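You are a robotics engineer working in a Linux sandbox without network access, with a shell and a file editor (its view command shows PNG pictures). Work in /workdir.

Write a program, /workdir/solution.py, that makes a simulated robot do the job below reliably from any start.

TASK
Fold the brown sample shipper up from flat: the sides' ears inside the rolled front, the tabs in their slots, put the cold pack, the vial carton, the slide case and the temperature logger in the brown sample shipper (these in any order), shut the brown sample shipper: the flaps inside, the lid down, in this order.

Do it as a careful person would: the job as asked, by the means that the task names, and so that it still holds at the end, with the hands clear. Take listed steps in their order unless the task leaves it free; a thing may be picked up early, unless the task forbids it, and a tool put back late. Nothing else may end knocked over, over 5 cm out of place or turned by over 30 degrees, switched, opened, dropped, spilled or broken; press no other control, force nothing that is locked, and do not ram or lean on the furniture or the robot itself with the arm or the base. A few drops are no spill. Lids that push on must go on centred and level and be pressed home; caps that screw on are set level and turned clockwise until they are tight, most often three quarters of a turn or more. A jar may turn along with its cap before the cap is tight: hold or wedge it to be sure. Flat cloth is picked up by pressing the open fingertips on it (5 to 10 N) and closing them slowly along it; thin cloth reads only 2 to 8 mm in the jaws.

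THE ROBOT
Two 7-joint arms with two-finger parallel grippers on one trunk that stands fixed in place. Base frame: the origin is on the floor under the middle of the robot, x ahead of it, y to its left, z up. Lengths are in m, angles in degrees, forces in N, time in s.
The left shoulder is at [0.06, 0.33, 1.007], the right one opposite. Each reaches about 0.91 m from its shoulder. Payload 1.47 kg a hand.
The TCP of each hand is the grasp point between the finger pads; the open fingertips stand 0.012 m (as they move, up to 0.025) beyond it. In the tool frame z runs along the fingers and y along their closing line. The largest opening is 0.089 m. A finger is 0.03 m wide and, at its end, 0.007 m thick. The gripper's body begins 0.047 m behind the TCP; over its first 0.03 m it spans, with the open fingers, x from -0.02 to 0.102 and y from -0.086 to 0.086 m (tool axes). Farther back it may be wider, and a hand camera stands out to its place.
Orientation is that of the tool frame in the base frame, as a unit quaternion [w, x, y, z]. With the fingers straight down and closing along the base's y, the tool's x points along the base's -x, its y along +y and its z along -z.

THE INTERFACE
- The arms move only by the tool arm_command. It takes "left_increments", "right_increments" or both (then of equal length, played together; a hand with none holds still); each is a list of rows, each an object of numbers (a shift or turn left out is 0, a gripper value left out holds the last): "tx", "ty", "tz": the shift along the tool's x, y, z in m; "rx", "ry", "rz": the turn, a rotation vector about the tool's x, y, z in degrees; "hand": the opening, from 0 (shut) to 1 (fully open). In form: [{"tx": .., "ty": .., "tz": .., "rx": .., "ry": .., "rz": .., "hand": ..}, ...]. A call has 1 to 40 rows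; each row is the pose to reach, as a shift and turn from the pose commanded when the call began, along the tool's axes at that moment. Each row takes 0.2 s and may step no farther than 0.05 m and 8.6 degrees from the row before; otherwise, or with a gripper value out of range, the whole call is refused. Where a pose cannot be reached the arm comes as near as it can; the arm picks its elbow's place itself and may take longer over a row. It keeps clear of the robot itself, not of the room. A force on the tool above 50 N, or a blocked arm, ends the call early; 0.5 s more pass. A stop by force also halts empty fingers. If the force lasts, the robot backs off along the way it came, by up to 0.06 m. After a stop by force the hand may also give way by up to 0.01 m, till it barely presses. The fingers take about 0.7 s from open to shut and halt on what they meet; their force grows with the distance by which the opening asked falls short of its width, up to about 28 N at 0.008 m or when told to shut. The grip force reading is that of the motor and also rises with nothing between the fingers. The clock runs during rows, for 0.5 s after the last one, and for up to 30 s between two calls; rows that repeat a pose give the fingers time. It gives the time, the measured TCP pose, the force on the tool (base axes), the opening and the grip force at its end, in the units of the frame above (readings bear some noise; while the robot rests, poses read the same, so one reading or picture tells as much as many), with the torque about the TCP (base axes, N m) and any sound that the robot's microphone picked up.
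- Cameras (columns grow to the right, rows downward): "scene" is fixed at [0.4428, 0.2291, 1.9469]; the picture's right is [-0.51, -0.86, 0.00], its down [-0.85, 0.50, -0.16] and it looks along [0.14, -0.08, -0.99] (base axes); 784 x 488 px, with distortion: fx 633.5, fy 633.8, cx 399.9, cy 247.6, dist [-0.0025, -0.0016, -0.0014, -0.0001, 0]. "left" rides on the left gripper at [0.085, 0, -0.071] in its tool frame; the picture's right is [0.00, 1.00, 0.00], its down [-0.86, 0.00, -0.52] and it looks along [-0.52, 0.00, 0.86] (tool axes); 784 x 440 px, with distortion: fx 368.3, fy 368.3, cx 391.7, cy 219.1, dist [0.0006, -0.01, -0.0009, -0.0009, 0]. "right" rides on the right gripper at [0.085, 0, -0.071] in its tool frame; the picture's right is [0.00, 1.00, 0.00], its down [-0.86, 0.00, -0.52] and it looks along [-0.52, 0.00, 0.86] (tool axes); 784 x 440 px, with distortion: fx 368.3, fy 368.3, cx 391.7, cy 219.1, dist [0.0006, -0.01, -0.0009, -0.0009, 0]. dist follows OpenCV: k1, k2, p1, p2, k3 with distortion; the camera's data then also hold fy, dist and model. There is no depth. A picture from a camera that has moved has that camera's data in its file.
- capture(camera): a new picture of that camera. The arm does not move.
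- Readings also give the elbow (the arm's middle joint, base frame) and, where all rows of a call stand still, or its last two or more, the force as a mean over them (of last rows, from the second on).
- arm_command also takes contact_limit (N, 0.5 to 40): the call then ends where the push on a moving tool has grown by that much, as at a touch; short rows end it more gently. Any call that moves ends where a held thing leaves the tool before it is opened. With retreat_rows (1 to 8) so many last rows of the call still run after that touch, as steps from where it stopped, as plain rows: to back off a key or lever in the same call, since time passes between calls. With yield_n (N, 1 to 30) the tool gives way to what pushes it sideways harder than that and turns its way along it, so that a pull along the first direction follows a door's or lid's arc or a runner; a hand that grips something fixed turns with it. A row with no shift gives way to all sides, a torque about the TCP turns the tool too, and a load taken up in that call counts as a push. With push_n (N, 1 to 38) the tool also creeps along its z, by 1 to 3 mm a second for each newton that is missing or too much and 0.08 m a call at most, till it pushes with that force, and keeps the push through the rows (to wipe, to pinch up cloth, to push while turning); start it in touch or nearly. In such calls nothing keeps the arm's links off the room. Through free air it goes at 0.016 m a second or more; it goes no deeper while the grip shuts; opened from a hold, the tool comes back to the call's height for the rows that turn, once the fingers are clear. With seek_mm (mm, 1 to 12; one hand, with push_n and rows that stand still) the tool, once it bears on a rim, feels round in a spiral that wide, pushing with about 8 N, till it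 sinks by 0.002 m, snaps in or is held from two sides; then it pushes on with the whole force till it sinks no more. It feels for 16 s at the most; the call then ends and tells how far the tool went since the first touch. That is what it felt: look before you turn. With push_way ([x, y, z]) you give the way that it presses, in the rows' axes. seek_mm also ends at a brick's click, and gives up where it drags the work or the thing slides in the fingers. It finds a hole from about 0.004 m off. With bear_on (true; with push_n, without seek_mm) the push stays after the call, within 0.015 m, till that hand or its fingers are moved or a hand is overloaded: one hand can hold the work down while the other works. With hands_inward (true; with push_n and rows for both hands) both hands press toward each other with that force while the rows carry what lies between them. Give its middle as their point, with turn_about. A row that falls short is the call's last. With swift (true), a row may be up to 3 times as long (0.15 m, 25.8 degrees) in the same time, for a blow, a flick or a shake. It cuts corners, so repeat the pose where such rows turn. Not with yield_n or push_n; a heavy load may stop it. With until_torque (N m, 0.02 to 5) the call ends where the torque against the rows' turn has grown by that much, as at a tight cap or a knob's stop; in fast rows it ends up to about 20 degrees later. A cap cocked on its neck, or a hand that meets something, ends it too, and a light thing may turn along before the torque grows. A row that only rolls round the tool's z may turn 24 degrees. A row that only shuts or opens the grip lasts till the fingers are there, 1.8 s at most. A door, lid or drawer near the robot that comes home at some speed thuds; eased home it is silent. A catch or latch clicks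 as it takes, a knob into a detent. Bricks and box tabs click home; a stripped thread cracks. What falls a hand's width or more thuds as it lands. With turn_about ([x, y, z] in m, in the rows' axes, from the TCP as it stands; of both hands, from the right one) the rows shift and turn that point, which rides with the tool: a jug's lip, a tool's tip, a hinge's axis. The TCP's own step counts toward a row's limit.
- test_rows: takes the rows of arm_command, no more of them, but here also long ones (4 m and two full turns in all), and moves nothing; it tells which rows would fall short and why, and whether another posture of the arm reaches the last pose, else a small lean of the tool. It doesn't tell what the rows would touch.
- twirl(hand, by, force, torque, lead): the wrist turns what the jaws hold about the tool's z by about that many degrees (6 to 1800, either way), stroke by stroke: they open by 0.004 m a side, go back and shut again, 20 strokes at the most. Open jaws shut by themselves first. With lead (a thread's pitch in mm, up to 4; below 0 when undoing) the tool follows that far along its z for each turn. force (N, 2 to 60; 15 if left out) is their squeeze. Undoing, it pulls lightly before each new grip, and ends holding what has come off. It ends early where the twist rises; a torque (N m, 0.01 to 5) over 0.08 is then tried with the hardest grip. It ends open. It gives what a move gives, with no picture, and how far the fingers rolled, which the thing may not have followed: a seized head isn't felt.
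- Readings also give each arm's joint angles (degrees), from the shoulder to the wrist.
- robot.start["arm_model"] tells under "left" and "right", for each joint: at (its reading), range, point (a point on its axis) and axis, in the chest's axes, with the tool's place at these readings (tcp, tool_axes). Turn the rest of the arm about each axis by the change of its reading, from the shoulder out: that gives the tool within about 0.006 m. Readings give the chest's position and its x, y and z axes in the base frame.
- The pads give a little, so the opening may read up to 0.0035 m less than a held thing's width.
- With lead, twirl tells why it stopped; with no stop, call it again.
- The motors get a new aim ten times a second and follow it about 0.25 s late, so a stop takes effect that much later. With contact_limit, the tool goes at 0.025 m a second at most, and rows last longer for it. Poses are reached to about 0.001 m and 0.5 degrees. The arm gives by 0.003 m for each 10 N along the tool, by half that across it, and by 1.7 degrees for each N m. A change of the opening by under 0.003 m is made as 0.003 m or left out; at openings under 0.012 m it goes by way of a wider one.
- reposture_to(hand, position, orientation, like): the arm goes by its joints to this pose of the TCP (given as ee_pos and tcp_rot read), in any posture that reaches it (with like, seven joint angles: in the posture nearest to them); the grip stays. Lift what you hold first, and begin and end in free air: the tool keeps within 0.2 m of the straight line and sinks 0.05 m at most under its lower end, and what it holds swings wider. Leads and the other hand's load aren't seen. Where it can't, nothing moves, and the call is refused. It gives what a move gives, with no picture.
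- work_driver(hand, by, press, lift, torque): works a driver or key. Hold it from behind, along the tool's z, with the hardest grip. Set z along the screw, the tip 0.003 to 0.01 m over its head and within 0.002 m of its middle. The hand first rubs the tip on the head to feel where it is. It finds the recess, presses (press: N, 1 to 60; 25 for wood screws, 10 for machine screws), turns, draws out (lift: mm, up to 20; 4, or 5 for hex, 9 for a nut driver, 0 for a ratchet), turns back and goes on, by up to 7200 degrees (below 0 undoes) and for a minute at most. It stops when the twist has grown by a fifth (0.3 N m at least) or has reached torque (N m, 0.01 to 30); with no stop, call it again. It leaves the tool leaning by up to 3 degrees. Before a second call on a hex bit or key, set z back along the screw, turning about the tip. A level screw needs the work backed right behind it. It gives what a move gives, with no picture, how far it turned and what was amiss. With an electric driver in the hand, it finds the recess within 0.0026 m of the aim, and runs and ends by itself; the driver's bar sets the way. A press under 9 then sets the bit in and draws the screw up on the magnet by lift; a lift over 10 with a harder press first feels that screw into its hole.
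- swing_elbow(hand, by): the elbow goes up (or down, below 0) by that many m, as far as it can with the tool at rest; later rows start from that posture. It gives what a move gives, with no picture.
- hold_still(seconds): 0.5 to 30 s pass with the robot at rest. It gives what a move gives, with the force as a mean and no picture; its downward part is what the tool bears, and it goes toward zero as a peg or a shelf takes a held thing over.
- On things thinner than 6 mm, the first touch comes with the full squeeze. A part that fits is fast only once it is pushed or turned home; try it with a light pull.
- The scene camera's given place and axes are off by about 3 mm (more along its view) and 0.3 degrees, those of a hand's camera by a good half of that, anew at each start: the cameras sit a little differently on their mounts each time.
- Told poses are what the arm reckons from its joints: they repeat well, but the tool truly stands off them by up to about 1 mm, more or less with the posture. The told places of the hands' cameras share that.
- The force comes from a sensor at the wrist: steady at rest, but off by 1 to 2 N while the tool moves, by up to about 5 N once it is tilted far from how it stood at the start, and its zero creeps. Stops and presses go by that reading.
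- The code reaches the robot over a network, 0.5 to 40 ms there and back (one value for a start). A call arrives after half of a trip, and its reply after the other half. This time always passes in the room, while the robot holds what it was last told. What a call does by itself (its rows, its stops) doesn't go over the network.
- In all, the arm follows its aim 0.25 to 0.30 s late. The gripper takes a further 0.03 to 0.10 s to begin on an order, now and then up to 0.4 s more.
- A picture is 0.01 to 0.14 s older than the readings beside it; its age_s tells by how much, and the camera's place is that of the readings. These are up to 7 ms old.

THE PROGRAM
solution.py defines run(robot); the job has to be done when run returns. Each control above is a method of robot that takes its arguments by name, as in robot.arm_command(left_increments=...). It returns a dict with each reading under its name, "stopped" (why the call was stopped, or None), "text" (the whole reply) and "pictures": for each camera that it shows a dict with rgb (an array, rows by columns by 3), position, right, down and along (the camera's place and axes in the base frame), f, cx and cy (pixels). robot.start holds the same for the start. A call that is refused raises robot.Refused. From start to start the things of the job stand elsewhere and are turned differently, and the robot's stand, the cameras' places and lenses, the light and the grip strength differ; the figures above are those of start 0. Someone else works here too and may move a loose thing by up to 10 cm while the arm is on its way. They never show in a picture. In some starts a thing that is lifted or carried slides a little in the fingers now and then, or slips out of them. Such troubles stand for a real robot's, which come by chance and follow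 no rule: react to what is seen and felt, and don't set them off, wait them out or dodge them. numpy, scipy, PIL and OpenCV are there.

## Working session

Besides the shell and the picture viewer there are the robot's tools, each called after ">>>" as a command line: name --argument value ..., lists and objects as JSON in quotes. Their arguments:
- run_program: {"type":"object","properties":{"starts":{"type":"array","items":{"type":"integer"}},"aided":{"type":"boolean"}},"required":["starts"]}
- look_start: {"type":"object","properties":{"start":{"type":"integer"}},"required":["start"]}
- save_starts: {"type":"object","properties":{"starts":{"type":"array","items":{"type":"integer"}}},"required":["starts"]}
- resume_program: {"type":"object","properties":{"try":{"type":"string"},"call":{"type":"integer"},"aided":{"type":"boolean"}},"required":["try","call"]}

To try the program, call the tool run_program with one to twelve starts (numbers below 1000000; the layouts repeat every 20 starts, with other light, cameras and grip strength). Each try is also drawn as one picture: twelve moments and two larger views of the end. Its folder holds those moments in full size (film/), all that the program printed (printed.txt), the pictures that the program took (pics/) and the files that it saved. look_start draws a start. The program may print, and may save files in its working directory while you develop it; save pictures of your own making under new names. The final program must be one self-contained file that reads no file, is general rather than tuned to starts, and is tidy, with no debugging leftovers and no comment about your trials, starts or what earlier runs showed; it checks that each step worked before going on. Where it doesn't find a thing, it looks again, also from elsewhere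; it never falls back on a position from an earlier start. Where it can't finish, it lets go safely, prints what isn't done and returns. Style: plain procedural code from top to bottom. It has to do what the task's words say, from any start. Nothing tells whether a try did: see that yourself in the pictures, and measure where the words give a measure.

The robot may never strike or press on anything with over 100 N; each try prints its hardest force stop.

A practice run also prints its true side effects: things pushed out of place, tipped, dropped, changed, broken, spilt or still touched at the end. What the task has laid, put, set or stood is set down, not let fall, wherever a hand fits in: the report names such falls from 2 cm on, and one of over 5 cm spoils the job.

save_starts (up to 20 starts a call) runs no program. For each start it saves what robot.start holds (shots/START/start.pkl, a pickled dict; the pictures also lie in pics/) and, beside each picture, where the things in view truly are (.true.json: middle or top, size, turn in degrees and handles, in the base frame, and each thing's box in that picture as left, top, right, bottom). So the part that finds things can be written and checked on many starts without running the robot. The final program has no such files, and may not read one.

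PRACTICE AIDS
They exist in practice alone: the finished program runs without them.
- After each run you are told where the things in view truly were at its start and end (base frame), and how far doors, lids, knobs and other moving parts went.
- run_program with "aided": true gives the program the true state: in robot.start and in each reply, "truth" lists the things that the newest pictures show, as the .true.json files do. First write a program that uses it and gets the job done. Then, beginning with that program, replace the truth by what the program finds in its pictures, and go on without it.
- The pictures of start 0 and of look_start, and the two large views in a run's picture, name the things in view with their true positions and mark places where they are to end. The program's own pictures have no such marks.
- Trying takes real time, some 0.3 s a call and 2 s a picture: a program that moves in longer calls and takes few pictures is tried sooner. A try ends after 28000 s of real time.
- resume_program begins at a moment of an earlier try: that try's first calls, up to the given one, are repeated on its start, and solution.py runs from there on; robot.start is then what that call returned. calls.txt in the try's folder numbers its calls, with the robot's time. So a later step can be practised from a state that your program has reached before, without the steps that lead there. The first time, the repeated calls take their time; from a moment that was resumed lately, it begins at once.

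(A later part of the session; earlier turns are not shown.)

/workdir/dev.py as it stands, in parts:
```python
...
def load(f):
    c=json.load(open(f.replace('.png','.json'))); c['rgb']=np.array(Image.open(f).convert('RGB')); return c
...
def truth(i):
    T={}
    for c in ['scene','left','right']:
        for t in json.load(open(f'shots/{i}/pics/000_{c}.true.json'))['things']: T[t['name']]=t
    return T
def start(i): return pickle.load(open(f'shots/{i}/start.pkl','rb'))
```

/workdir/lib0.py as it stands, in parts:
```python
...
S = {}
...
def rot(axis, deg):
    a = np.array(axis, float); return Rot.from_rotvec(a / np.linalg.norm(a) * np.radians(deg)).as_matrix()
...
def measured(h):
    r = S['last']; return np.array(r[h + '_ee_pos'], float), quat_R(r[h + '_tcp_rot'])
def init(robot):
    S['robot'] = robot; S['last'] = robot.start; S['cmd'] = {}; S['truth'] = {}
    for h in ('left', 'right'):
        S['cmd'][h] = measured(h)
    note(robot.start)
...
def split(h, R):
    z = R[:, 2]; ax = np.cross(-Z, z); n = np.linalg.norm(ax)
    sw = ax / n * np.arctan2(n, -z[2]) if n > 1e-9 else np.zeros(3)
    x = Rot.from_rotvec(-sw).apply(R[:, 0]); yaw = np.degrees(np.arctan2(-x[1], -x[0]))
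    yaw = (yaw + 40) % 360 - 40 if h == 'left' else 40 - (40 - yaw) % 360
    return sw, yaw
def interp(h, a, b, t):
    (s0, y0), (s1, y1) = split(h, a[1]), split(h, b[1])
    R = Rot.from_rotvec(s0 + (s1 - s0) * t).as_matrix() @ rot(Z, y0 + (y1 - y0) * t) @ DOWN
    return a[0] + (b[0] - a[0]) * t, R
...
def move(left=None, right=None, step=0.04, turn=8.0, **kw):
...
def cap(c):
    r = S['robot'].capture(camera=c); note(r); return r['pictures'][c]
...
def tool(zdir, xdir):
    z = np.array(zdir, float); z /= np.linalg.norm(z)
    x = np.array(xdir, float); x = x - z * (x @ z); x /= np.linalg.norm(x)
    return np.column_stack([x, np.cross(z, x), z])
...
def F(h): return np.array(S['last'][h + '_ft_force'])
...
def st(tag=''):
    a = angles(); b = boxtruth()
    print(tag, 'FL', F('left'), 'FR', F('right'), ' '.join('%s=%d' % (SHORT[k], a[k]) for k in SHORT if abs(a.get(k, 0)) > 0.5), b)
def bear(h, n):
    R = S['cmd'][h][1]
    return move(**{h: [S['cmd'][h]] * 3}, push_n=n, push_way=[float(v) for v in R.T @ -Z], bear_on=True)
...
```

View /workdir/v/s.png

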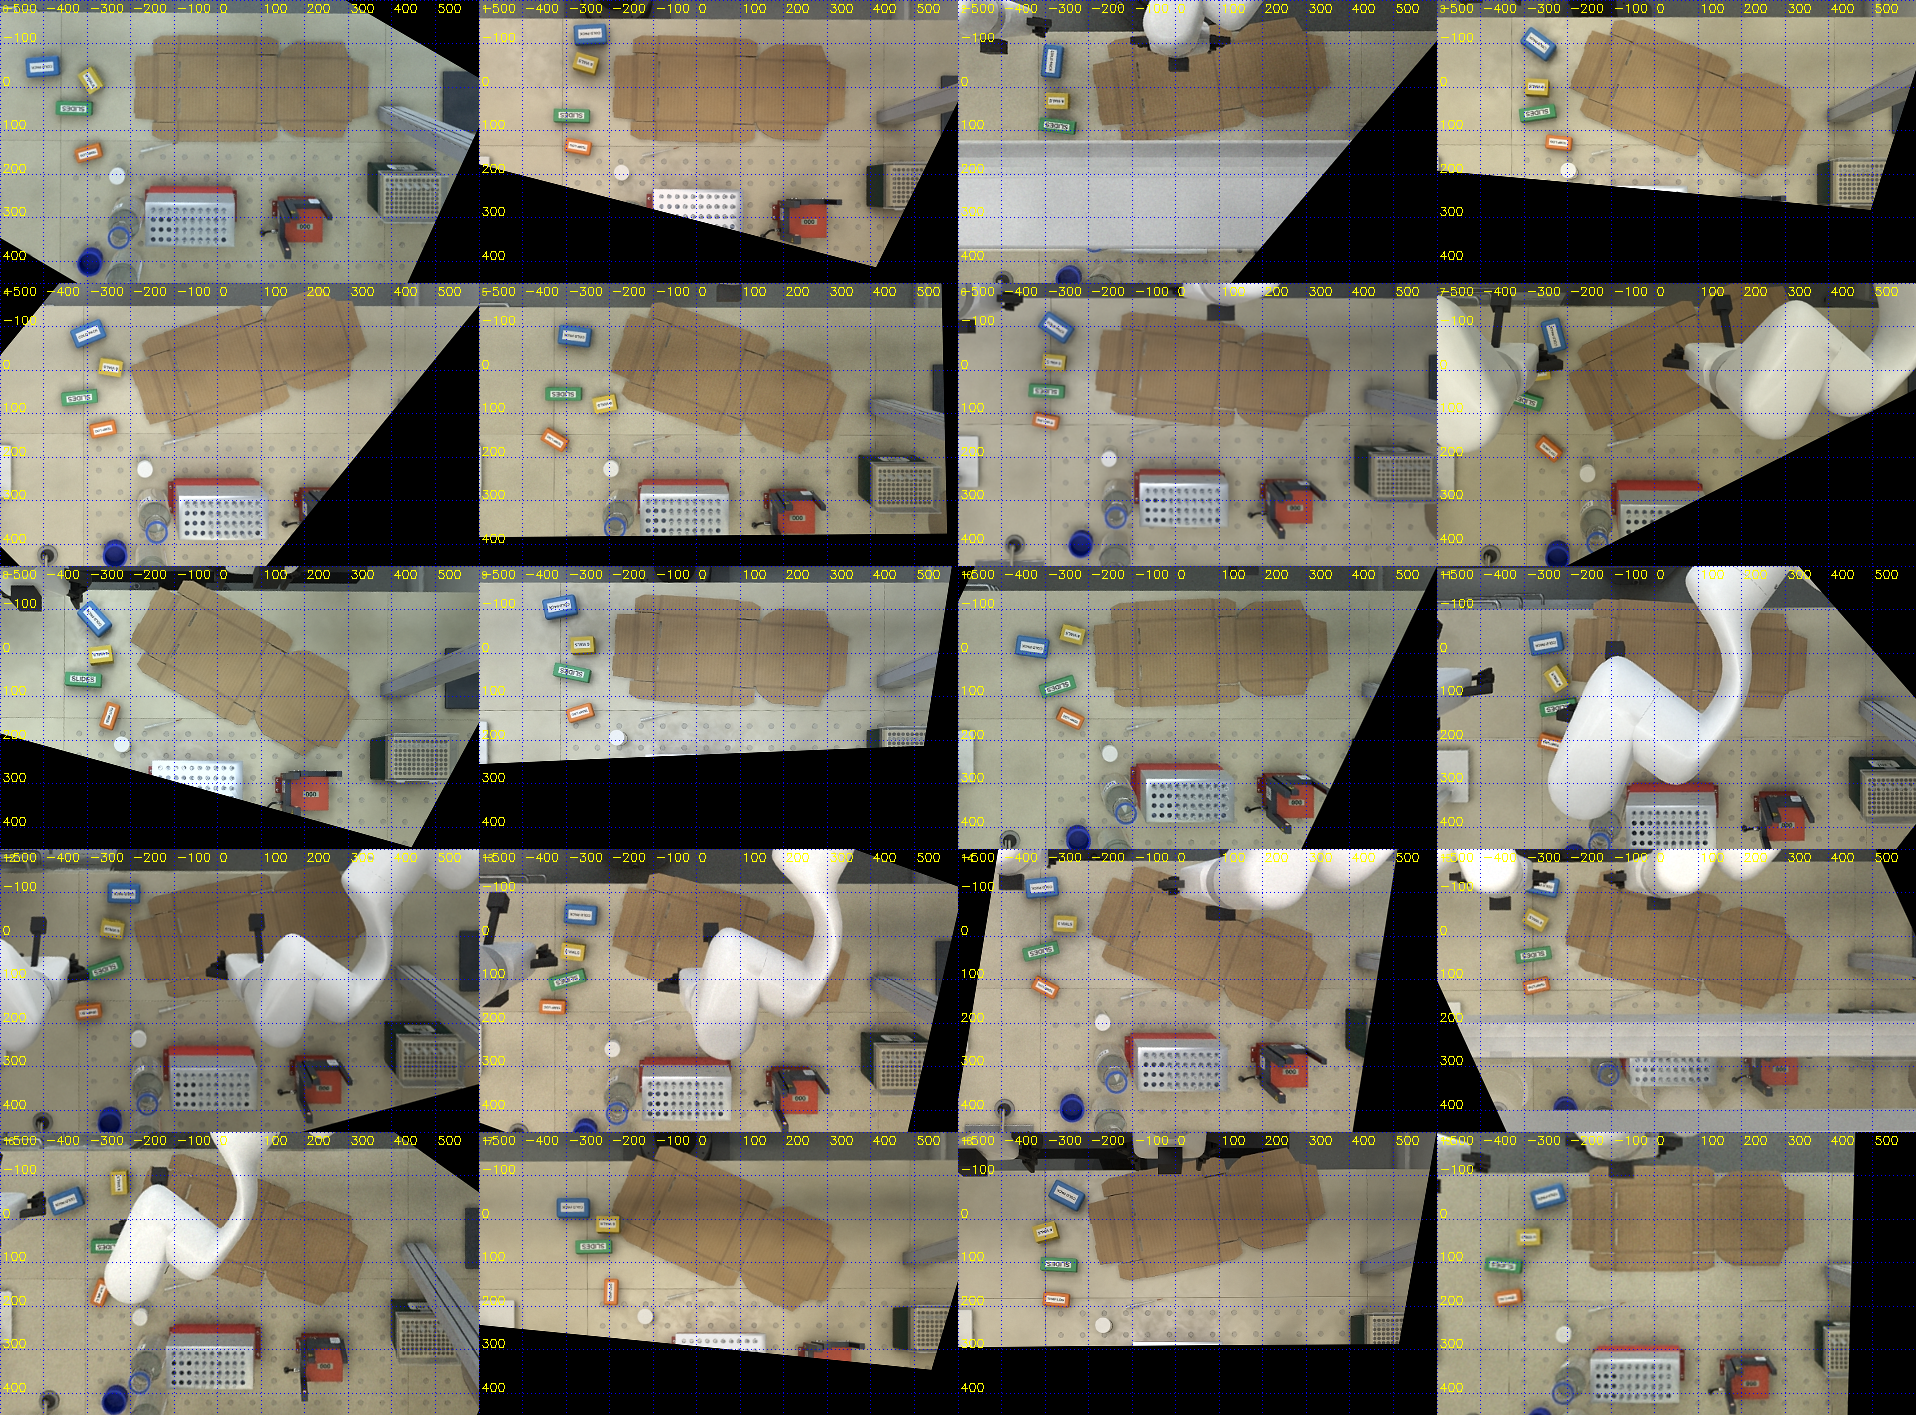

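```bash
cd /workdir && ls && cat lib0.py && cat e4.py
```

```text
dev.py
e1.py
e2.py
e3.py
e4.py
lib0.py
pics
runs
sheet.py
shots
solution.py
start0
v
import numpy as np, cv2, json
from scipy.spatial.transform import Rotation as Rot
np.set_printoptions(precision=4, suppress=True, linewidth=200)
S = {}
def quat_R(q): return Rot.from_quat([q[1], q[2], q[3], q[0]]).as_matrix()
def R_quat(R):
    q = Rot.from_matrix(R).as_quat(); return [float(q[3]), float(q[0]), float(q[1]), float(q[2])]
def rot(axis, deg):
    a = np.array(axis, float); return Rot.from_rotvec(a / np.linalg.norm(a) * np.radians(deg)).as_matrix()
X, Y, Z = np.eye(3)
DOWN = np.diag([-1.0, 1.0, -1.0])
def measured(h):
    r = S['last']; return np.array(r[h + '_ee_pos'], float), quat_R(r[h + '_tcp_rot'])
def init(robot):
    S['robot'] = robot; S['last'] = robot.start; S['cmd'] = {}; S['truth'] = {}
    for h in ('left', 'right'):
        S['cmd'][h] = measured(h)
    note(robot.start)
def note(r):
    if 'left_ee_pos' in r: S['last'] = r
    t = r.get('truth')
    if t:
        for th in (t['things'] if isinstance(t, dict) else t):
            S['truth'][th['name']] = th
def split(h, R):
    z = R[:, 2]; ax = np.cross(-Z, z); n = np.linalg.norm(ax)
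    sw = ax / n * np.arctan2(n, -z[2]) if n > 1e-9 else np.zeros(3)
    x = Rot.from_rotvec(-sw).apply(R[:, 0]); yaw = np.degrees(np.arctan2(-x[1], -x[0]))
    yaw = (yaw + 40) % 360 - 40 if h == 'left' else 40 - (40 - yaw) % 360
    return sw, yaw
def interp(h, a, b, t):
    (s0, y0), (s1, y1) = split(h, a[1]), split(h, b[1])
    R = Rot.from_rotvec(s0 + (s1 - s0) * t).as_matrix() @ rot(Z, y0 + (y1 - y0) * t) @ DOWN
    return a[0] + (b[0] - a[0]) * t, R
def nrows(h, a, b, step, turn):
    Rs = [interp(h, a, b, t)[1] for t in np.linspace(0, 1, 9)]
    ang = max(np.degrees(Rot.from_matrix(p.T @ q).magnitude()) for p, q in zip(Rs, Rs[1:])) * 8
    return max(np.linalg.norm(b[0] - a[0]) / step, ang / turn)
def move(left=None, right=None, step=0.04, turn=8.0, **kw):
    ways = {h: (w if isinstance(w, list) else [w]) for h, w in (('left', left), ('right', right)) if w is not None}
    n = max(len(w) for w in ways.values())
    rows = {h: [] for h in ways}; cur = {h: S['cmd'][h] for h in ways}
    for i in range(n):
        tg = {h: (w[i] if i < len(w) else w[-1]) for h, w in ways.items()}
        tg = {h: (np.array(t[0], float), t[1], t[2] if len(t) > 2 else None) for h, t in tg.items()}
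        k = int(np.ceil(max(1, max(nrows(h, cur[h], tg[h], step, turn) for h in ways) - 1e-6)))
        for h in ways:
            for j in range(1, k + 1):
                rows[h].append(interp(h, cur[h], tg[h], j / k) + (tg[h][2],))
            cur[h] = tg[h]
    tot = len(next(iter(rows.values())))
    for s in range(0, tot, 40):
        args = {}
        for h in ways:
            p0, R0 = S['cmd'][h]; out = []
            for p, R, g in rows[h][s:s + 40]:
                t = R0.T @ (p - p0); rv = np.degrees(Rot.from_matrix(R0.T @ R).as_rotvec())
                d = dict(zip(('tx', 'ty', 'tz', 'rx', 'ry', 'rz'), map(float, list(t) + list(rv))))
                if g is not None: d['hand'] = float(g)
                out.append(d)
            args[h + '_increments'] = out
        r = S['robot'].arm_command(**args, **kw); note(r)
        for h in ways: S['cmd'][h] = rows[h][s:s + 40][-1][:2]
        short = [k + ': ' + str(r[k]) for k in r if 'out of reach' in k]
        if short: print('SHORT', short)
        if r['stopped'] or short or 'push_n' in kw or 'yield_n' in kw:
            for h in ways: S['cmd'][h] = measured(h)
        if r['stopped']:
            if 'contact_limit' not in kw: print('STOP', r['stopped'])
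            break
        if short: break
    return r
def cap(c):
    r = S['robot'].capture(camera=c); note(r); return r['pictures'][c]
def show(tag=''):
    r = S['last']
    print(tag, 't=%.1f' % r['t'])
    for h in ('left', 'right'):
        p, R = measured(h); c = S['cmd'][h]
        print('  ', h, p, 'err', (p - c[0]) * 1000, '%.1f' % np.degrees(Rot.from_matrix(R.T @ c[1]).magnitude()), 'F', r[h + '_ft_force'], 'w', r[h + '_grip_width'], 'q', r[h + '_joint angles'])
def angles():
    return {n[21:]: t['now'] for n, t in S['truth'].items() if 'shipper' in n and 'now' in t}

def tool(zdir, xdir):
    z = np.array(zdir, float); z /= np.linalg.norm(z)
    x = np.array(xdir, float); x = x - z * (x @ z); x /= np.linalg.norm(x)
    return np.column_stack([x, np.cross(z, x), z])
def at(point, R, local=(0, 0, 0.025), grip=None):
    return (np.array(point, float) - R @ np.array(local, float), R, grip)
def F(h): return np.array(S['last'][h + '_ft_force'])
def boxtruth():
    t = S['truth']['brown sample shipper']; return t['centre'], t['yaw'], t['tilt']
SHORT = {'left side':'LS','right side':'RS','left front ear':'LFe','right front ear':'RFe','left back ear':'LBe','right back ear':'RBe','front wall':'FW','wall top':'WT','inner wall':'IW','back wall':'BW','lid':'LID','left lid wing':'LW','right lid wing':'RW','lid flap':'FL'}
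def st(tag=''):
    a = angles(); b = boxtruth()
    print(tag, 'FL', F('left'), 'FR', F('right'), ' '.join('%s=%d' % (SHORT[k], a[k]) for k in SHORT if abs(a.get(k, 0)) > 0.5), b)
def bear(h, n):
    R = S['cmd'][h][1]
    return move(**{h: [S['cmd'][h]] * 3}, push_n=n, push_way=[float(v) for v in R.T @ -Z], bear_on=True)
def wait(s): note(S['robot'].hold_still(seconds=s))
def run(robot):
    init(robot)
    c = np.array(S['truth']['brown sample shipper']['centre']); c[2] = 0.85
    B = lambda u, v, w: c + np.array([u, v, w]) / 1000
    Rr = tool([0, 0.6, -0.8], [0, -1, 0])
    RL = lambda al: rot(Y, al) @ tool([0, 0, -1], [1, 0, 0])
    Rl = RL(0); V = 25
    move(left=at(B(130, 100, 200), Rl, grip=0))
    tipr = (-0.015, 0, 0.0239)
    move(right=at(B(-20, -15, 150), Rr, tipr, grip=0.5))
    move(right=at(B(-20, -15, 12), Rr, tipr))
    r = move(right=at(B(-20, -15, -5), Rr, tipr), contact_limit=4)
    r = bear('right', 32); st()
    c = np.array(S['truth']['brown sample shipper']['centre']); c[2] = 0.85
    tip = (-0.015, 0, 0.0244)
    move(left=at(B(130, V, 30), Rl, tip))
    move(left=at(B(126, V, -0.5), Rl, tip)); st()
    move(left=at(B(113, V, -2), Rl, tip), step=0.005); st(); show()
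    move(left=[at(B(113 - 44.5 * (1 - np.cos(a)), V, -2 + 44.5 * np.sin(a)), Rl, tip) for a in np.radians([5, 10, 15, 20])]); st('lift')
    move(left=at(B(130, V, 14), Rl, tip)); st('free')
    def arc(a):
        s, co = np.sin(np.radians(a)), np.cos(np.radians(a))
        k = np.interp(a, [30, 60], [7, 2.5])
        d = np.interp(a, [0, 50, 85], [5.5, 5.5, 10])
        if a <= 90:
            return at(B(76.5 + 44.5 * co + 1.5 * s - k, V, 1.5 + 44.5 * s - 1.5 * co - d), Rl, tip)
        return at(B(76.5 + 35 * co + 1.5 * s - k * s, V, 1.5 + 35 * s - 1.5 * co + k * co), Rl, tip)
    def go(a0, a1):
        move(left=[arc(a) for a in np.linspace(a0, a1, int(abs(a1 - a0) / 6) + 2)[1:]])
    move(left=at(B(128, V, -0.3), Rl, tip)); st('low')
    move(left=arc(5), step=0.005); st('in')
    last = 5
    for a in (20, 30, 45, 60, 75, 90, 80, 70, 60, 50, 100, 110, 120, 100, 90, 80, 70, 135, 150, 130, 120, 110, 100, 90, 70):
        go(last, a); last = a; st(a)
    wait(10); st(); wait(20); st()
    cap('left'); cap('scene')
```

```bash
cd /workdir && cat dev.py sheet.py && ls runs shots/19 shots/19/pics && python3 -c "
import json,glob
f=glob.glob('shots/19/pics/*scene*.true.json')[0]
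d=json.load(open(f))
print(type(d))
for t in (d if isinstance(d,list) else d.get('things',d)): print(t)
"
```

```text
import numpy as np, cv2, json, pickle
from PIL import Image
def load(f):
    c=json.load(open(f.replace('.png','.json'))); c['rgb']=np.array(Image.open(f).convert('RGB')); return c
def project(c,P):
    d=np.asarray(P,float)-np.array(c['position'])
    z=d@np.array(c['along']); x=d@np.array(c['right'])/z; y=d@np.array(c['down'])/z
    k1,k2,p1,p2,k3=c.get('dist',[0]*5); r2=x*x+y*y; r2=np.minimum(r2,4); g=1+k1*r2+k2*r2*r2+k3*r2**3
    u=x*g+2*p1*x*y+p2*(r2+2*x*x); v=y*g+p1*(r2+2*y*y)+2*p2*x*y
    u=np.where(z>0.01,u,1e3)
    return np.stack([c['f']*u+c['cx'],c.get('fy',c['f'])*v+c['cy']],-1)
def ortho(c,o,yaw,z,ur,vr,res):
    # rows: u (box x) downward; columns: v (box y) to the right
    u=np.arange(ur[0],ur[1],res); v=np.arange(vr[0],vr[1],res)
    U,V=np.meshgrid(u,v,indexing='ij'); a=np.radians(yaw)
    P=np.stack([o[0]+U*np.cos(a)-V*np.sin(a),o[1]+U*np.sin(a)+V*np.cos(a),np.full(U.shape,z)],-1)
    px=project(c,P).astype(np.float32)
    return cv2.remap(c['rgb'],px[...,0],px[...,1],cv2.INTER_CUBIC)
def grid(im,ur,vr,res,stepm=0.02):
    im=im.copy()
    for u in np.arange(np.ceil(ur[0]/stepm)*stepm,ur[1],stepm):
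        r=int(round((u-ur[0])/res)); im[r:r+1,::4]=(0,0,255); cv2.putText(im,'%d'%round(u*1000),(2,r-2),0,0.4,(255,255,0))
    for v in np.arange(np.ceil(vr[0]/stepm)*stepm,vr[1],stepm):
        r=int(round((v-vr[0])/res)); im[::4,r:r+1]=(0,0,255); cv2.putText(im,'%d'%round(v*1000),(r+2,12),0,0.4,(255,255,0))
    return im
def truth(i):
    T={}
    for c in ['scene','left','right']:
        for t in json.load(open(f'shots/{i}/pics/000_{c}.true.json'))['things']: T[t['name']]=t
    return T
def start(i): return pickle.load(open(f'shots/{i}/start.pkl','rb'))
import sys
from PIL import Image, ImageDraw
def sheet(files,out,cols=3,scale=1.0,labels=None):
    ims=[Image.open(f).convert('RGB') if isinstance(f,str) else Image.fromarray(f) for f in files]
    w=int(max(i.width for i in ims)*scale); h=int(max(i.height for i in ims)*scale)
    rows=(len(ims)+cols-1)//cols
    S=Image.new('RGB',(w*cols,h*rows))
    for k,i in enumerate(ims):
        i=i.resize((int(i.width*scale),int(i.height*scale)),Image.LANCZOS)
        ImageDraw.Draw(i).text((3,3),labels[k] if labels else (files[k] if isinstance(files[k],str) else str(k)),fill=(255,255,0))
        S.paste(i,((k%cols)*w,(k//cols)*h))
    S.save(out)
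if __name__=='__main__':
    sheet(sys.argv[4:],sys.argv[1],int(sys.argv[2]),float(sys.argv[3]))
runs:
002_start19
003_start19
004_start19
005_start19
006_start19
007_start19
008_start19
009_start19
010_start19
011_start19
012_start19
013_start19

shots/19:
pics
start.pkl

shots/19/pics:
000_left.json
000_left.png
000_left.true.json
000_right.json
000_right.png
000_right.true.json
000_scene.json
000_scene.png
000_scene.true.json
<class 'dict'>
{'name': 'brown sample shipper', 'centre': [0.465, 0.198, 0.851], 'size': [0.153, 0.183, 0.003], 'yaw': 0.0, 'tilt': 0, 'foot_top_z': [0.85, 0.853], 'box': [370, 271, 429, 340]}
{'name': 'cold pack', 'centre': [0.414, -0.04, 0.858], 'size': [0.075, 0.045, 0.017], 'yaw': -74.0, 'tilt': 0, 'foot_top_z': [0.85, 0.867], 'box': [403, 204, 426, 234]}
{'name': 'brown sample shipper inside', 'top': [0.465, 0.2, 0.853], 'size': [0.126, 0.146], 'yaw': 0.0}
{'name': 'vial carton', 'centre': [0.506, -0.083, 0.861], 'size': [0.052, 0.036, 0.022], 'yaw': -88.0, 'tilt': 0, 'foot_top_z': [0.85, 0.872], 'box': [374, 195, 388, 215]}
{'name': 'slide case', 'centre': [0.571, -0.143, 0.858], 'size': [0.082, 0.03, 0.017], 'yaw': -96.0, 'tilt': 0, 'foot_top_z': [0.85, 0.867], 'box': [352, 171, 365, 201]}
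{'name': 'temperature logger', 'centre': [0.645, -0.132, 0.858], 'size': [0.06, 0.032, 0.016], 'yaw': -81.0, 'tilt': 0, 'foot_top_z': [0.85, 0.866], 'box': [326, 180, 340, 201]}
{'name': 'brown sample shipper left side', 'centre': [0.366, 0.198, 0.851], 'moves': 'turns', 'axis': [0.0, 1.0, 0.0], 'pivot': [0.388, 0.198, 0.851], 'now': -0.0, 'shut_open': [90.0, 0.0], 'box': [426, 272, 445, 337]}
{'name': 'brown sample shipper inner wall', 'centre': [0.465, 0.033, 0.851], 'handles': [[0.465, 0.019, 0.851]], 'moves': 'turns', 'axis': [-1.0, 0.0, 0.0], 'pivot': [0.465, 0.055, 0.851], 'now': 0.0, 'shut_open': [90.0, 0.0], 'box': [371, 236, 424, 253]}
{'name': 'brown sample shipper left front ear', 'centre': [0.366, 0.081, 0.851], 'handles': [[0.375, 0.059, 0.851]], 'moves': 'turns', 'axis': [-1.0, 0.0, 0.0], 'pivot': [0.365, 0.11, 0.851], 'now': -0.0, 'shut_open': [90.0, 0.0], 'box': [426, 250, 441, 272]}
{'name': 'brown sample shipper wall top', 'centre': [0.465, 0.058, 0.851], 'moves': 'turns', 'axis': [-1.0, 0.0, 0.0], 'pivot': [0.465, 0.062, 0.851], 'now': 0.0, 'shut_open': [90.0, 0.0], 'box': [371, 252, 424, 256]}
{'name': 'brown sample shipper left back ear', 'centre': [0.366, 0.312, 0.851], 'handles': [[0.375, 0.331, 0.851]], 'moves': 'turns', 'axis': [1.0, 0.0, 0.0], 'pivot': [0.365, 0.286, 0.851], 'now': 0.0, 'shut_open': [90.0, 0.0], 'box': [430, 336, 445, 357]}
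{'name': 'brown sample shipper front wall', 'centre': [0.465, 0.084, 0.851], 'moves': 'turns', 'axis': [-1.0, 0.0, 0.0], 'pivot': [0.465, 0.107, 0.851], 'now': -0.0, 'shut_open': [90.0, 0.0], 'box': [369, 254, 426, 272]}
{'name': 'brown sample shipper back wall', 'centre': [0.465, 0.313, 0.851], 'moves': 'turns', 'axis': [1.0, 0.0, 0.0], 'pivot': [0.465, 0.29, 0.851], 'now': -0.0, 'shut_open': [90.0, 0.0], 'box': [372, 338, 429, 358]}
{'name': 'brown sample shipper right side', 'centre': [0.564, 0.198, 0.851], 'moves': 'turns', 'axis': [0.0, -1.0, 0.0], 'pivot': [0.541, 0.198, 0.851], 'now': 0.0, 'shut_open': [90.0, 0.0], 'box': [354, 273, 372, 339]}
{'name': 'brown sample shipper right front ear', 'centre': [0.564, 0.082, 0.851], 'handles': [[0.56, 0.059, 0.851]], 'moves': 'turns', 'axis': [-1.0, 0.0, 0.0], 'pivot': [0.565, 0.11, 0.851], 'now': -0.0, 'shut_open': [90.0, 0.0], 'box': [355, 253, 369, 273]}
{'name': 'brown sample shipper left lid wing', 'centre': [0.375, 0.424, 0.851], 'handles': [[0.364, 0.434, 0.851]], 'moves': 'turns', 'axis': [0.0, 1.0, 0.0], 'pivot': [0.393, 0.422, 0.851], 'now': 0.0, 'shut_open': [90.0, 0.0], 'box': [427, 358, 444, 421]}
```

View /workdir/start0/pics/000_scene.png

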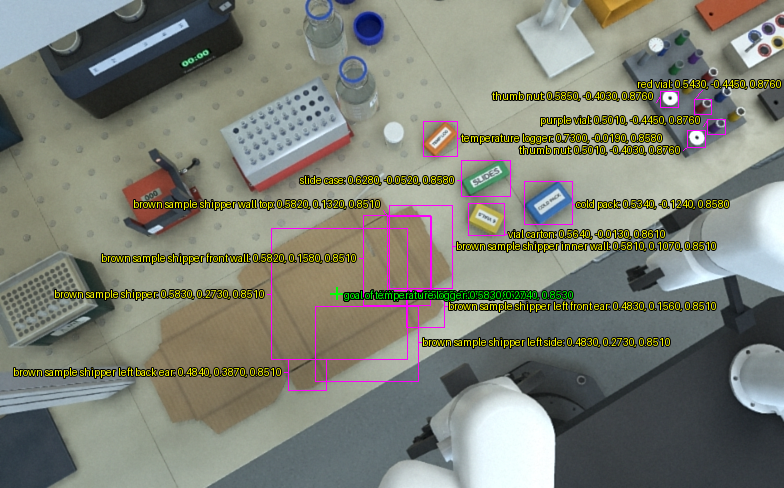

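```bash
cd /workdir && ls v runs/013_start19 runs/013_start19/film runs/013_start19/pics && cat runs/013_start19/printed.txt | tail -50 && python3 -c "
from dev import *
for i in range(20):
    T=truth(i); b=T['brown sample shipper']; s=start(i)
    print(i,b['centre'],b['yaw'], s['left_ee_pos'], s['right_ee_pos'])
s=start(19); print(s['arm_model']); print(s.keys())
"
```

```text
runs/013_start19:
calls.txt
film
film.png
pics
printed.txt
solution.py

runs/013_start19/film:
00_0s.png
01_5s.png
02_18s.png
03_23s.png
04_29s.png
05_34s.png
06_45s.png
07_50s.png
08_56s.png
09_67s.png
10_88s.png
11_88s.png

runs/013_start19/pics:
000_left.json
000_left.png
000_right.json
000_right.png
000_scene.json
000_scene.png
052_left.json
052_left.png
053_scene.json
053_scene.png

v:
a.png
b.png
s.png
STOP stopped in row 4 (right hand): the force on the tool passed its limit at 50 N (the readings are from after the stop); the commanded pose is now the measured one
 FL [-0.2 -0.3  0.1] FR [-4.3 -6.5 23.4]  ([0.466, 0.2, 0.851], 0.0, 0)
 FL [-1.3  0.1  3.3] FR [-6.3 -8.8 31.8]  ([0.466, 0.2, 0.851], 0.0, 0)
 FL [14.6  1.5  0.1] FR [-6.7 -8.4 31.9] RS=1 ([0.465, 0.201, 0.851], 1.0, 0)
 t=20.4
   left [0.6    0.2282 0.8756] err [6.  3.2 3.2] 1.3 F [14.6, 1.5, 0.1] w 0.0 q [46.9, 25.1, -40.8, 106.8, 19.6, 54.0, -2.5]
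   right [0.4462 0.1587 0.8797] err [-0.4  0.9 -0.3] 0.6 F [-6.7, -8.4, 31.9] w 0.0477 q [45.7, 22.5, 1.6, 111.5, 57.7, 29.8, 88.4]
lift FL [14.6  2.6 -0.9] FR [-7.  -7.8 31.6] RS=20 ([0.464, 0.201, 0.851], 1.0, 0)
free FL [-0.3 -0.2  0.1] FR [-6.7 -7.5 31.4] RS=4 ([0.464, 0.201, 0.851], 1.0, 0)
low FL [-0.4 -0.1  1.2] FR [-6.4 -7.  30.9] RS=4 ([0.464, 0.201, 0.851], 1.0, 0)
in FL [11.1 -0.7  0.1] FR [-6.7 -7.3 31.4] RS=5 ([0.464, 0.202, 0.851], 1.0, 0)
20 FL [11.7 -0.2 -1.6] FR [-7.1 -6.9 31.4] RS=17 ([0.464, 0.202, 0.851], 1.0, 0)
30 FL [10.7  0.6 -0.6] FR [-6.8 -6.8 31.3] RS=28 ([0.463, 0.202, 0.851], 1.0, 0)
45 FL [ 7.1  0.3 -0.5] FR [-7.  -6.8 31.3] RS=42 ([0.463, 0.202, 0.851], 1.0, 0)
60 FL [6.  1.1 0.7] FR [-6.8 -6.6 31.3] RS=54 ([0.463, 0.202, 0.851], 1.0, 0)
75 FL [5.6 0.4 2.7] FR [-6.8 -6.6 31.2] RS=69 ([0.463, 0.202, 0.851], 1.0, 0)
90 FL [ 4.2 -0.7  1.7] FR [-6.7 -6.5 31. ] RS=86 ([0.463, 0.202, 0.851], 1.0, 0)
80 FL [2.3 0.  0.1] FR [-6.6 -6.4 31.1] RS=78 ([0.463, 0.202, 0.851], 1.0, 0)
70 FL [ 1.9  0.3 -0.3] FR [-6.6 -6.3 31.1] RS=69 ([0.463, 0.202, 0.851], 1.0, 0)
60 FL [ 1.1 -0.1 -0.4] FR [-6.3 -5.5 30.5] RS=59 ([0.464, 0.202, 0.851], 1.0, 0)
50 FL [1.1 0.5 0.2] FR [-6.4 -6.1 31. ] RS=52 ([0.464, 0.202, 0.851], 1.0, 0)
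100 FL [ 4.  -0.1  1.7] FR [-6.2 -5.9 30.9] RS=95 ([0.464, 0.202, 0.851], 1.0, 0)
110 FL [ 3.7 -0.9  3.6] FR [-6.1 -5.9 30.9] RS=104 ([0.464, 0.202, 0.851], 1.0, 0)
120 FL [ 3.1 -0.6  4.4] FR [-6.  -5.8 30.8] RS=114 ([0.464, 0.202, 0.851], 1.0, 0)
100 FL [2.3 0.2 1.9] FR [-6.2 -5.7 30.8] RS=98 ([0.464, 0.202, 0.851], 1.0, 0)
90 FL [1.5 0.3 0.6] FR [-6.3 -5.8 31. ] RS=89 ([0.464, 0.202, 0.851], 1.0, 0)
80 FL [1.2 0.2 0.3] FR [-6.3 -5.8 30.9] RS=80 ([0.464, 0.202, 0.851], 1.0, 0)
70 FL [ 0.4 -0.1  0.3] FR [-5.9 -5.5 30.7] RS=70 ([0.464, 0.203, 0.851], 1.0, 0)
135 FL [ 2.9 -1.8  4. ] FR [-5.7 -5.2 30.5] RS=130 ([0.464, 0.203, 0.851], 1.0, 0)
150 FL [ 3.3  0.1 10.4] FR [-5.7 -5.2 30.6] RS=138 RFe=-5 RBe=-5 ([0.464, 0.203, 0.851], 1.0, 0)
130 FL [ 1.2 -1.1  2.7] FR [-5.9 -5.1 30.7] RS=129 RFe=-1 RBe=-1 ([0.464, 0.203, 0.851], 1.0, 0)
120 FL [ 2.1 -0.3  0.9] FR [-5.9 -5.3 30.7] RS=121 RFe=-1 RBe=-1 ([0.464, 0.203, 0.851], 1.0, 0)
110 FL [1.6 0.8 0.5] FR [-5.9 -5.2 30.7] RS=110 RFe=-1 RBe=-1 ([0.464, 0.203, 0.851], 1.0, 0)
100 FL [ 1.  -1.2  0.3] FR [-5.6 -5.2 30.5] RS=100 RFe=-1 RBe=-1 ([0.464, 0.203, 0.851], 1.0, 0)
90 FL [0.9 0.  0.6] FR [-5.7 -4.9 30.5] RS=90 RFe=-1 RBe=-1 ([0.464, 0.203, 0.851], 1.0, 0)
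70 FL [ 0.  -0.6 -0.1] FR [-5.5 -4.9 30.6] RS=72 RFe=-1 RBe=-1 ([0.464, 0.203, 0.851], 1.0, 0)
 FL [-0.4 -0.8  0.2] FR [-5.  -4.2 30.3] RS=72 RFe=-1 RBe=-1 ([0.464, 0.203, 0.851], 1.0, 0)
 FL [-0.1 -0.6  0. ] FR [-4.7 -3.8 31. ] RS=72 RFe=-1 RBe=-1 ([0.465, 0.203, 0.851], 1.0, 0)
0 [0.583, 0.273, 0.851] 0.0 [0.3413, 0.1916, 1.1651] [0.366, -0.1386, 1.105]
1 [0.572, 0.222, 0.851] -2.0 [0.3287, 0.213, 1.1623] [0.3828, -0.0827, 1.1793]
2 [0.428, 0.086, 0.851] 9.0 [0.3731, 0.118, 1.1317] [0.344, -0.1877, 1.1379]
3 [0.475, 0.199, 0.851] -21.0 [0.3636, 0.1451, 1.1429] [0.3772, -0.1054, 1.0908]
4 [0.608, 0.073, 0.851] 18.0 [0.3777, 0.1037, 1.1257] [0.3508, -0.172, 1.1902]
5 [0.552, 0.096, 0.851] -19.0 [0.373, 0.1182, 1.1675] [0.3451, -0.1849, 1.1889]
6 [0.526, 0.113, 0.851] -7.0 [0.3696, 0.1307, 1.1878] [0.3872, -0.2518, 1.1189]
7 [0.453, 0.109, 0.851] 25.0 [0.3607, 0.1524, 1.1097] [0.3513, -0.1726, 1.1698]
8 [0.405, 0.064, 0.851] -29.0 [0.3828, 0.0832, 1.1748] [0.3911, -0.2474, 1.1151]
9 [0.517, 0.077, 0.851] -4.0 [0.3706, 0.127, 1.1559] [0.3322, -0.2064, 1.1532]
10 [0.552, 0.216, 0.851] 2.0 [0.3342, 0.2033, 1.1593] [0.3799, -0.571, 1.1024]
11 [0.364, 0.125, 0.851] -4.0 [0.3786, 0.0967, 1.1733] [0.3492, -0.1778, 1.1453]
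12 [0.403, 0.091, 0.851] 12.0 [0.3747, 0.1122, 1.1143] [0.3801, -0.2638, 1.1169]
13 [0.384, 0.196, 0.851] -15.0 [0.4202, 0.1937, 1.0874] [0.3691, -0.1309, 1.1378]
14 [0.479, 0.132, 0.851] -20.0 [0.378, 0.1034, 1.1041] [0.3344, -0.2044, 1.1439]
15 [0.475, 0.188, 0.851] -14.0 [0.3701, 0.1268, 1.1559] [0.3702, -0.1282, 1.1784]
16 [0.471, 0.171, 0.851] -19.0 [0.3742, 0.1148, 1.157] [0.3512, -0.1744, 1.1339]
17 [0.489, 0.071, 0.851] -25.0 [0.37, 0.1283, 1.1822] [0.3508, -0.174, 1.1643]
18 [0.373, 0.161, 0.851] 11.0 [0.3645, 0.1429, 1.1677] [0.3749, -0.1166, 1.1877]
19 [0.465, 0.198, 0.851] 0.0 [0.3515, 0.1727, 1.1729] [0.3699, -0.1289, 1.1245]
{'left': {'at': [75.12, -30.53, -30.35, 105.9, -15.15, 100.69, -134.52], 'range': [[-175.0, 175.0], [-116.0, 118.0], [-175.0, 175.0], [-3.0, 181.0], [-175.0, 175.0], [-95.0, 178.0], [-175.0, 175.0]], 'point': [[0.06, 0.33, 0.0], [0.06, 0.33, 0.0], [0.0218, 0.4739, 0.2524], [0.0574, 0.443, 0.2754], [0.2981, 0.2271, 0.4125], [0.2981, 0.2271, 0.4125], [0.3514, 0.1729, 0.3155]], 'axis': [[0.0, 0.0, -1.0], [0.9664, 0.2569, 0.0], [0.1305, -0.491, -0.8613], [0.7222, 0.6423, -0.2567], [-0.689, 0.7006, -0.1856], [0.713, 0.7012, 0.0001], [-0.0001, 0.0, 1.0]], 'slides': [False, False, False, False, False, False, False], 'tcp': [0.3514, 0.1729, 0.1657], 'tool_axes': [[-1.0, 0.0, -0.0001], [0.0, 1.0, 0.0], [0.0001, 0.0, -1.0]]}, 'right': {'at': [58.6, -21.42, -19.74, 110.81, -7.22, 89.53, -139.9], 'range': [[-175.0, 175.0], [-116.0, 118.0], [-175.0, 175.0], [-3.0, 181.0], [-175.0, 175.0], [-95.0, 178.0], [-175.0, 175.0]], 'point': [[0.06, -0.33, 0.0], [0.06, -0.33, 0.0], [0.0042, -0.4213, 0.2728], [0.0434, -0.3913, 0.2908], [0.3117, -0.1771, 0.3645], [0.3117, -0.1771, 0.3645], [0.3698, -0.1283, 0.2674]], 'axis': [[0.0, 0.0, 1.0], [-0.8535, 0.5211, 0.0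], [-0.1903, -0.3117, 0.9309], [-0.6395, 0.7588, 0.1233], [0.7638, 0.6453, -0.0095], [-0.6454, 0.7639, -0.0024], [0.0005, -0.0027, -1.0]], 'slides': [False, False, False, False, False, False, False], 'tcp': [0.3699, -0.1287, 0.1176], 'tool_axes': [[-1.0, -0.0017, -0.0005], [-0.0017, 1.0, -0.0027], [0.0005, -0.0027, -1.0]]}}
dict_keys(['stopped', 'text', 't', 'left_ee_pos', 'left_tcp_rot', 'left_ft_force', 'left_wrist_torque', 'left_grip_width', 'left_gripper_force', 'left_joint angles', 'left_elbow', 'right_ee_pos', 'right_tcp_rot', 'right_ft_force', 'right_wrist_torque', 'right_grip_width', 'right_gripper_force', 'right_joint angles', 'right_elbow', 'chest position', 'chest axes', 'pictures', 'arm_model'])
```

```bash
cd /workdir
cat > lib1.py <<'E'
U, V, W = X, Y, Z
def boxset():
    t = S['truth']['brown sample shipper']
    S['o'] = np.array([t['centre'][0], t['centre'][1], 0.85]); S['Rb'] = rot(Z, t['yaw'])
def tipz(g): return -29.6 + np.sqrt(55 ** 2 - (g / 2 - 9) ** 2)
def pose(p, z, x, local, g=None):
    R = S['Rb'] @ tool(z, x)
    return (S['o'] + (S['Rb'] @ np.array(p, float) - R @ np.array(local, float)) / 1000, R, None if g is None else g / 89.0)
def where(h, local):
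    p, R = measured(h); return S['Rb'].T @ ((p - S['o']) * 1000 + R @ np.array(local, float))
def FB(h): return S['Rb'].T @ F(h)
def sounds(r):
    return [l for l in r['text'].split('\n') if 'sound' in l.lower() or 'click' in l.lower() or 'heard' in l.lower()]
def hold(h, u, v, away, lean, n, g=44, w=3, cam=1):
    away = np.array(away, float); away /= np.linalg.norm(away)
    z = -W * np.cos(np.radians(lean)) - away * np.sin(np.radians(lean))
    x = -away * cam; loc = (-15 * cam, 0, tipz(g))
    move(**{h: pose((u, v, 130) + away * 60, z, x, loc, g)})
    move(**{h: pose((u, v, w + 6), z, x, loc)})
    move(**{h: pose((u, v, w - 6), z, x, loc)}, contact_limit=4)
    bear(h, n); st('hold')
def release(h, up=60):
    p, R = measured(h); S['cmd'][h] = (p, R)
    move(**{h: (p + Z * up / 1000, R)})
def fold(h, hinge, out, L, amax, push=14, r=None):
    hinge = np.array(list(hinge) + [0.0]); out = np.array(out, float); tip = (-15, 0, tipz(0))
    fp = lambda d, w, g=None: pose(hinge + out * d + W * w, -W, out, tip, g)
    move(**{h: fp(L + 8, 90, 0)})
    move(**{h: fp(L + 8, 8)})
    move(**{h: fp(L + 5, -0.5)})
    k = push / 1.85
    move(**{h: fp(L - k, -2)}, step=0.005); st('push')
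    move(**{h: [fp(L * np.cos(a) - k, -2 + L * np.sin(a)) for a in np.radians([5, 10, 15, 20, 24])]}); st('lift')
    move(**{h: [fp(L + 8, 16), fp(L + 7, -0.3)]}); st('free')
    r = r or L - 9
    def arc(a):
        s, co = np.sin(np.radians(a)), np.cos(np.radians(a))
        kk = np.interp(a, [30, 60], [k - 0.5, 2.5]); d = np.interp(a, [0, 50, 85], [5.5, 5.5, 10])
        if a <= 90: return fp(L * co + 1.5 * s - kk, 1.5 + L * s - 1.5 * co - d)
        return fp(r * co + 1.5 * s - kk * s, 1.5 + r * s - 1.5 * co + kk * co)
    move(**{h: arc(6)}, step=0.005); st('in')
    last = 6
    for a in [45, 90] + list(amax):
        move(**{h: [arc(b) for b in np.linspace(last, a, int(abs(a - last) / 8) + 2)[1:]]}); last = a; st(a)
    move(**{h: [fp(L * 0.6, L + 5), fp(L * 0.6, 90)]}); st('rest')
E
cat > e5.py <<'E'
def run(robot):
    init(robot); boxset()
    move(left=pose((120, 235, 200), -W, U, (0, 0, 24), 0))
    hold('right', -12, 185, (-0.3, -1, 0), 40, 30, g=30)
    cap('right'); boxset()
    fold('left', (71.5, 250), U, 37, [130, 150, 165, 178, 130, 100, 80])
    cap('right'); cap('left'); st()
    move(left=pose((0, 350, 120), -W, V, (0, 0, 24), 0))
    fold('left', (0, 309.5), V, 36, [130, 150, 130, 100, 80, 150, 178, 130, 100, 80])
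    cap('right'); cap('left'); cap('scene'); st()
E
cat lib0.py lib1.py e5.py > solution.py
```

```text
(no output)
```

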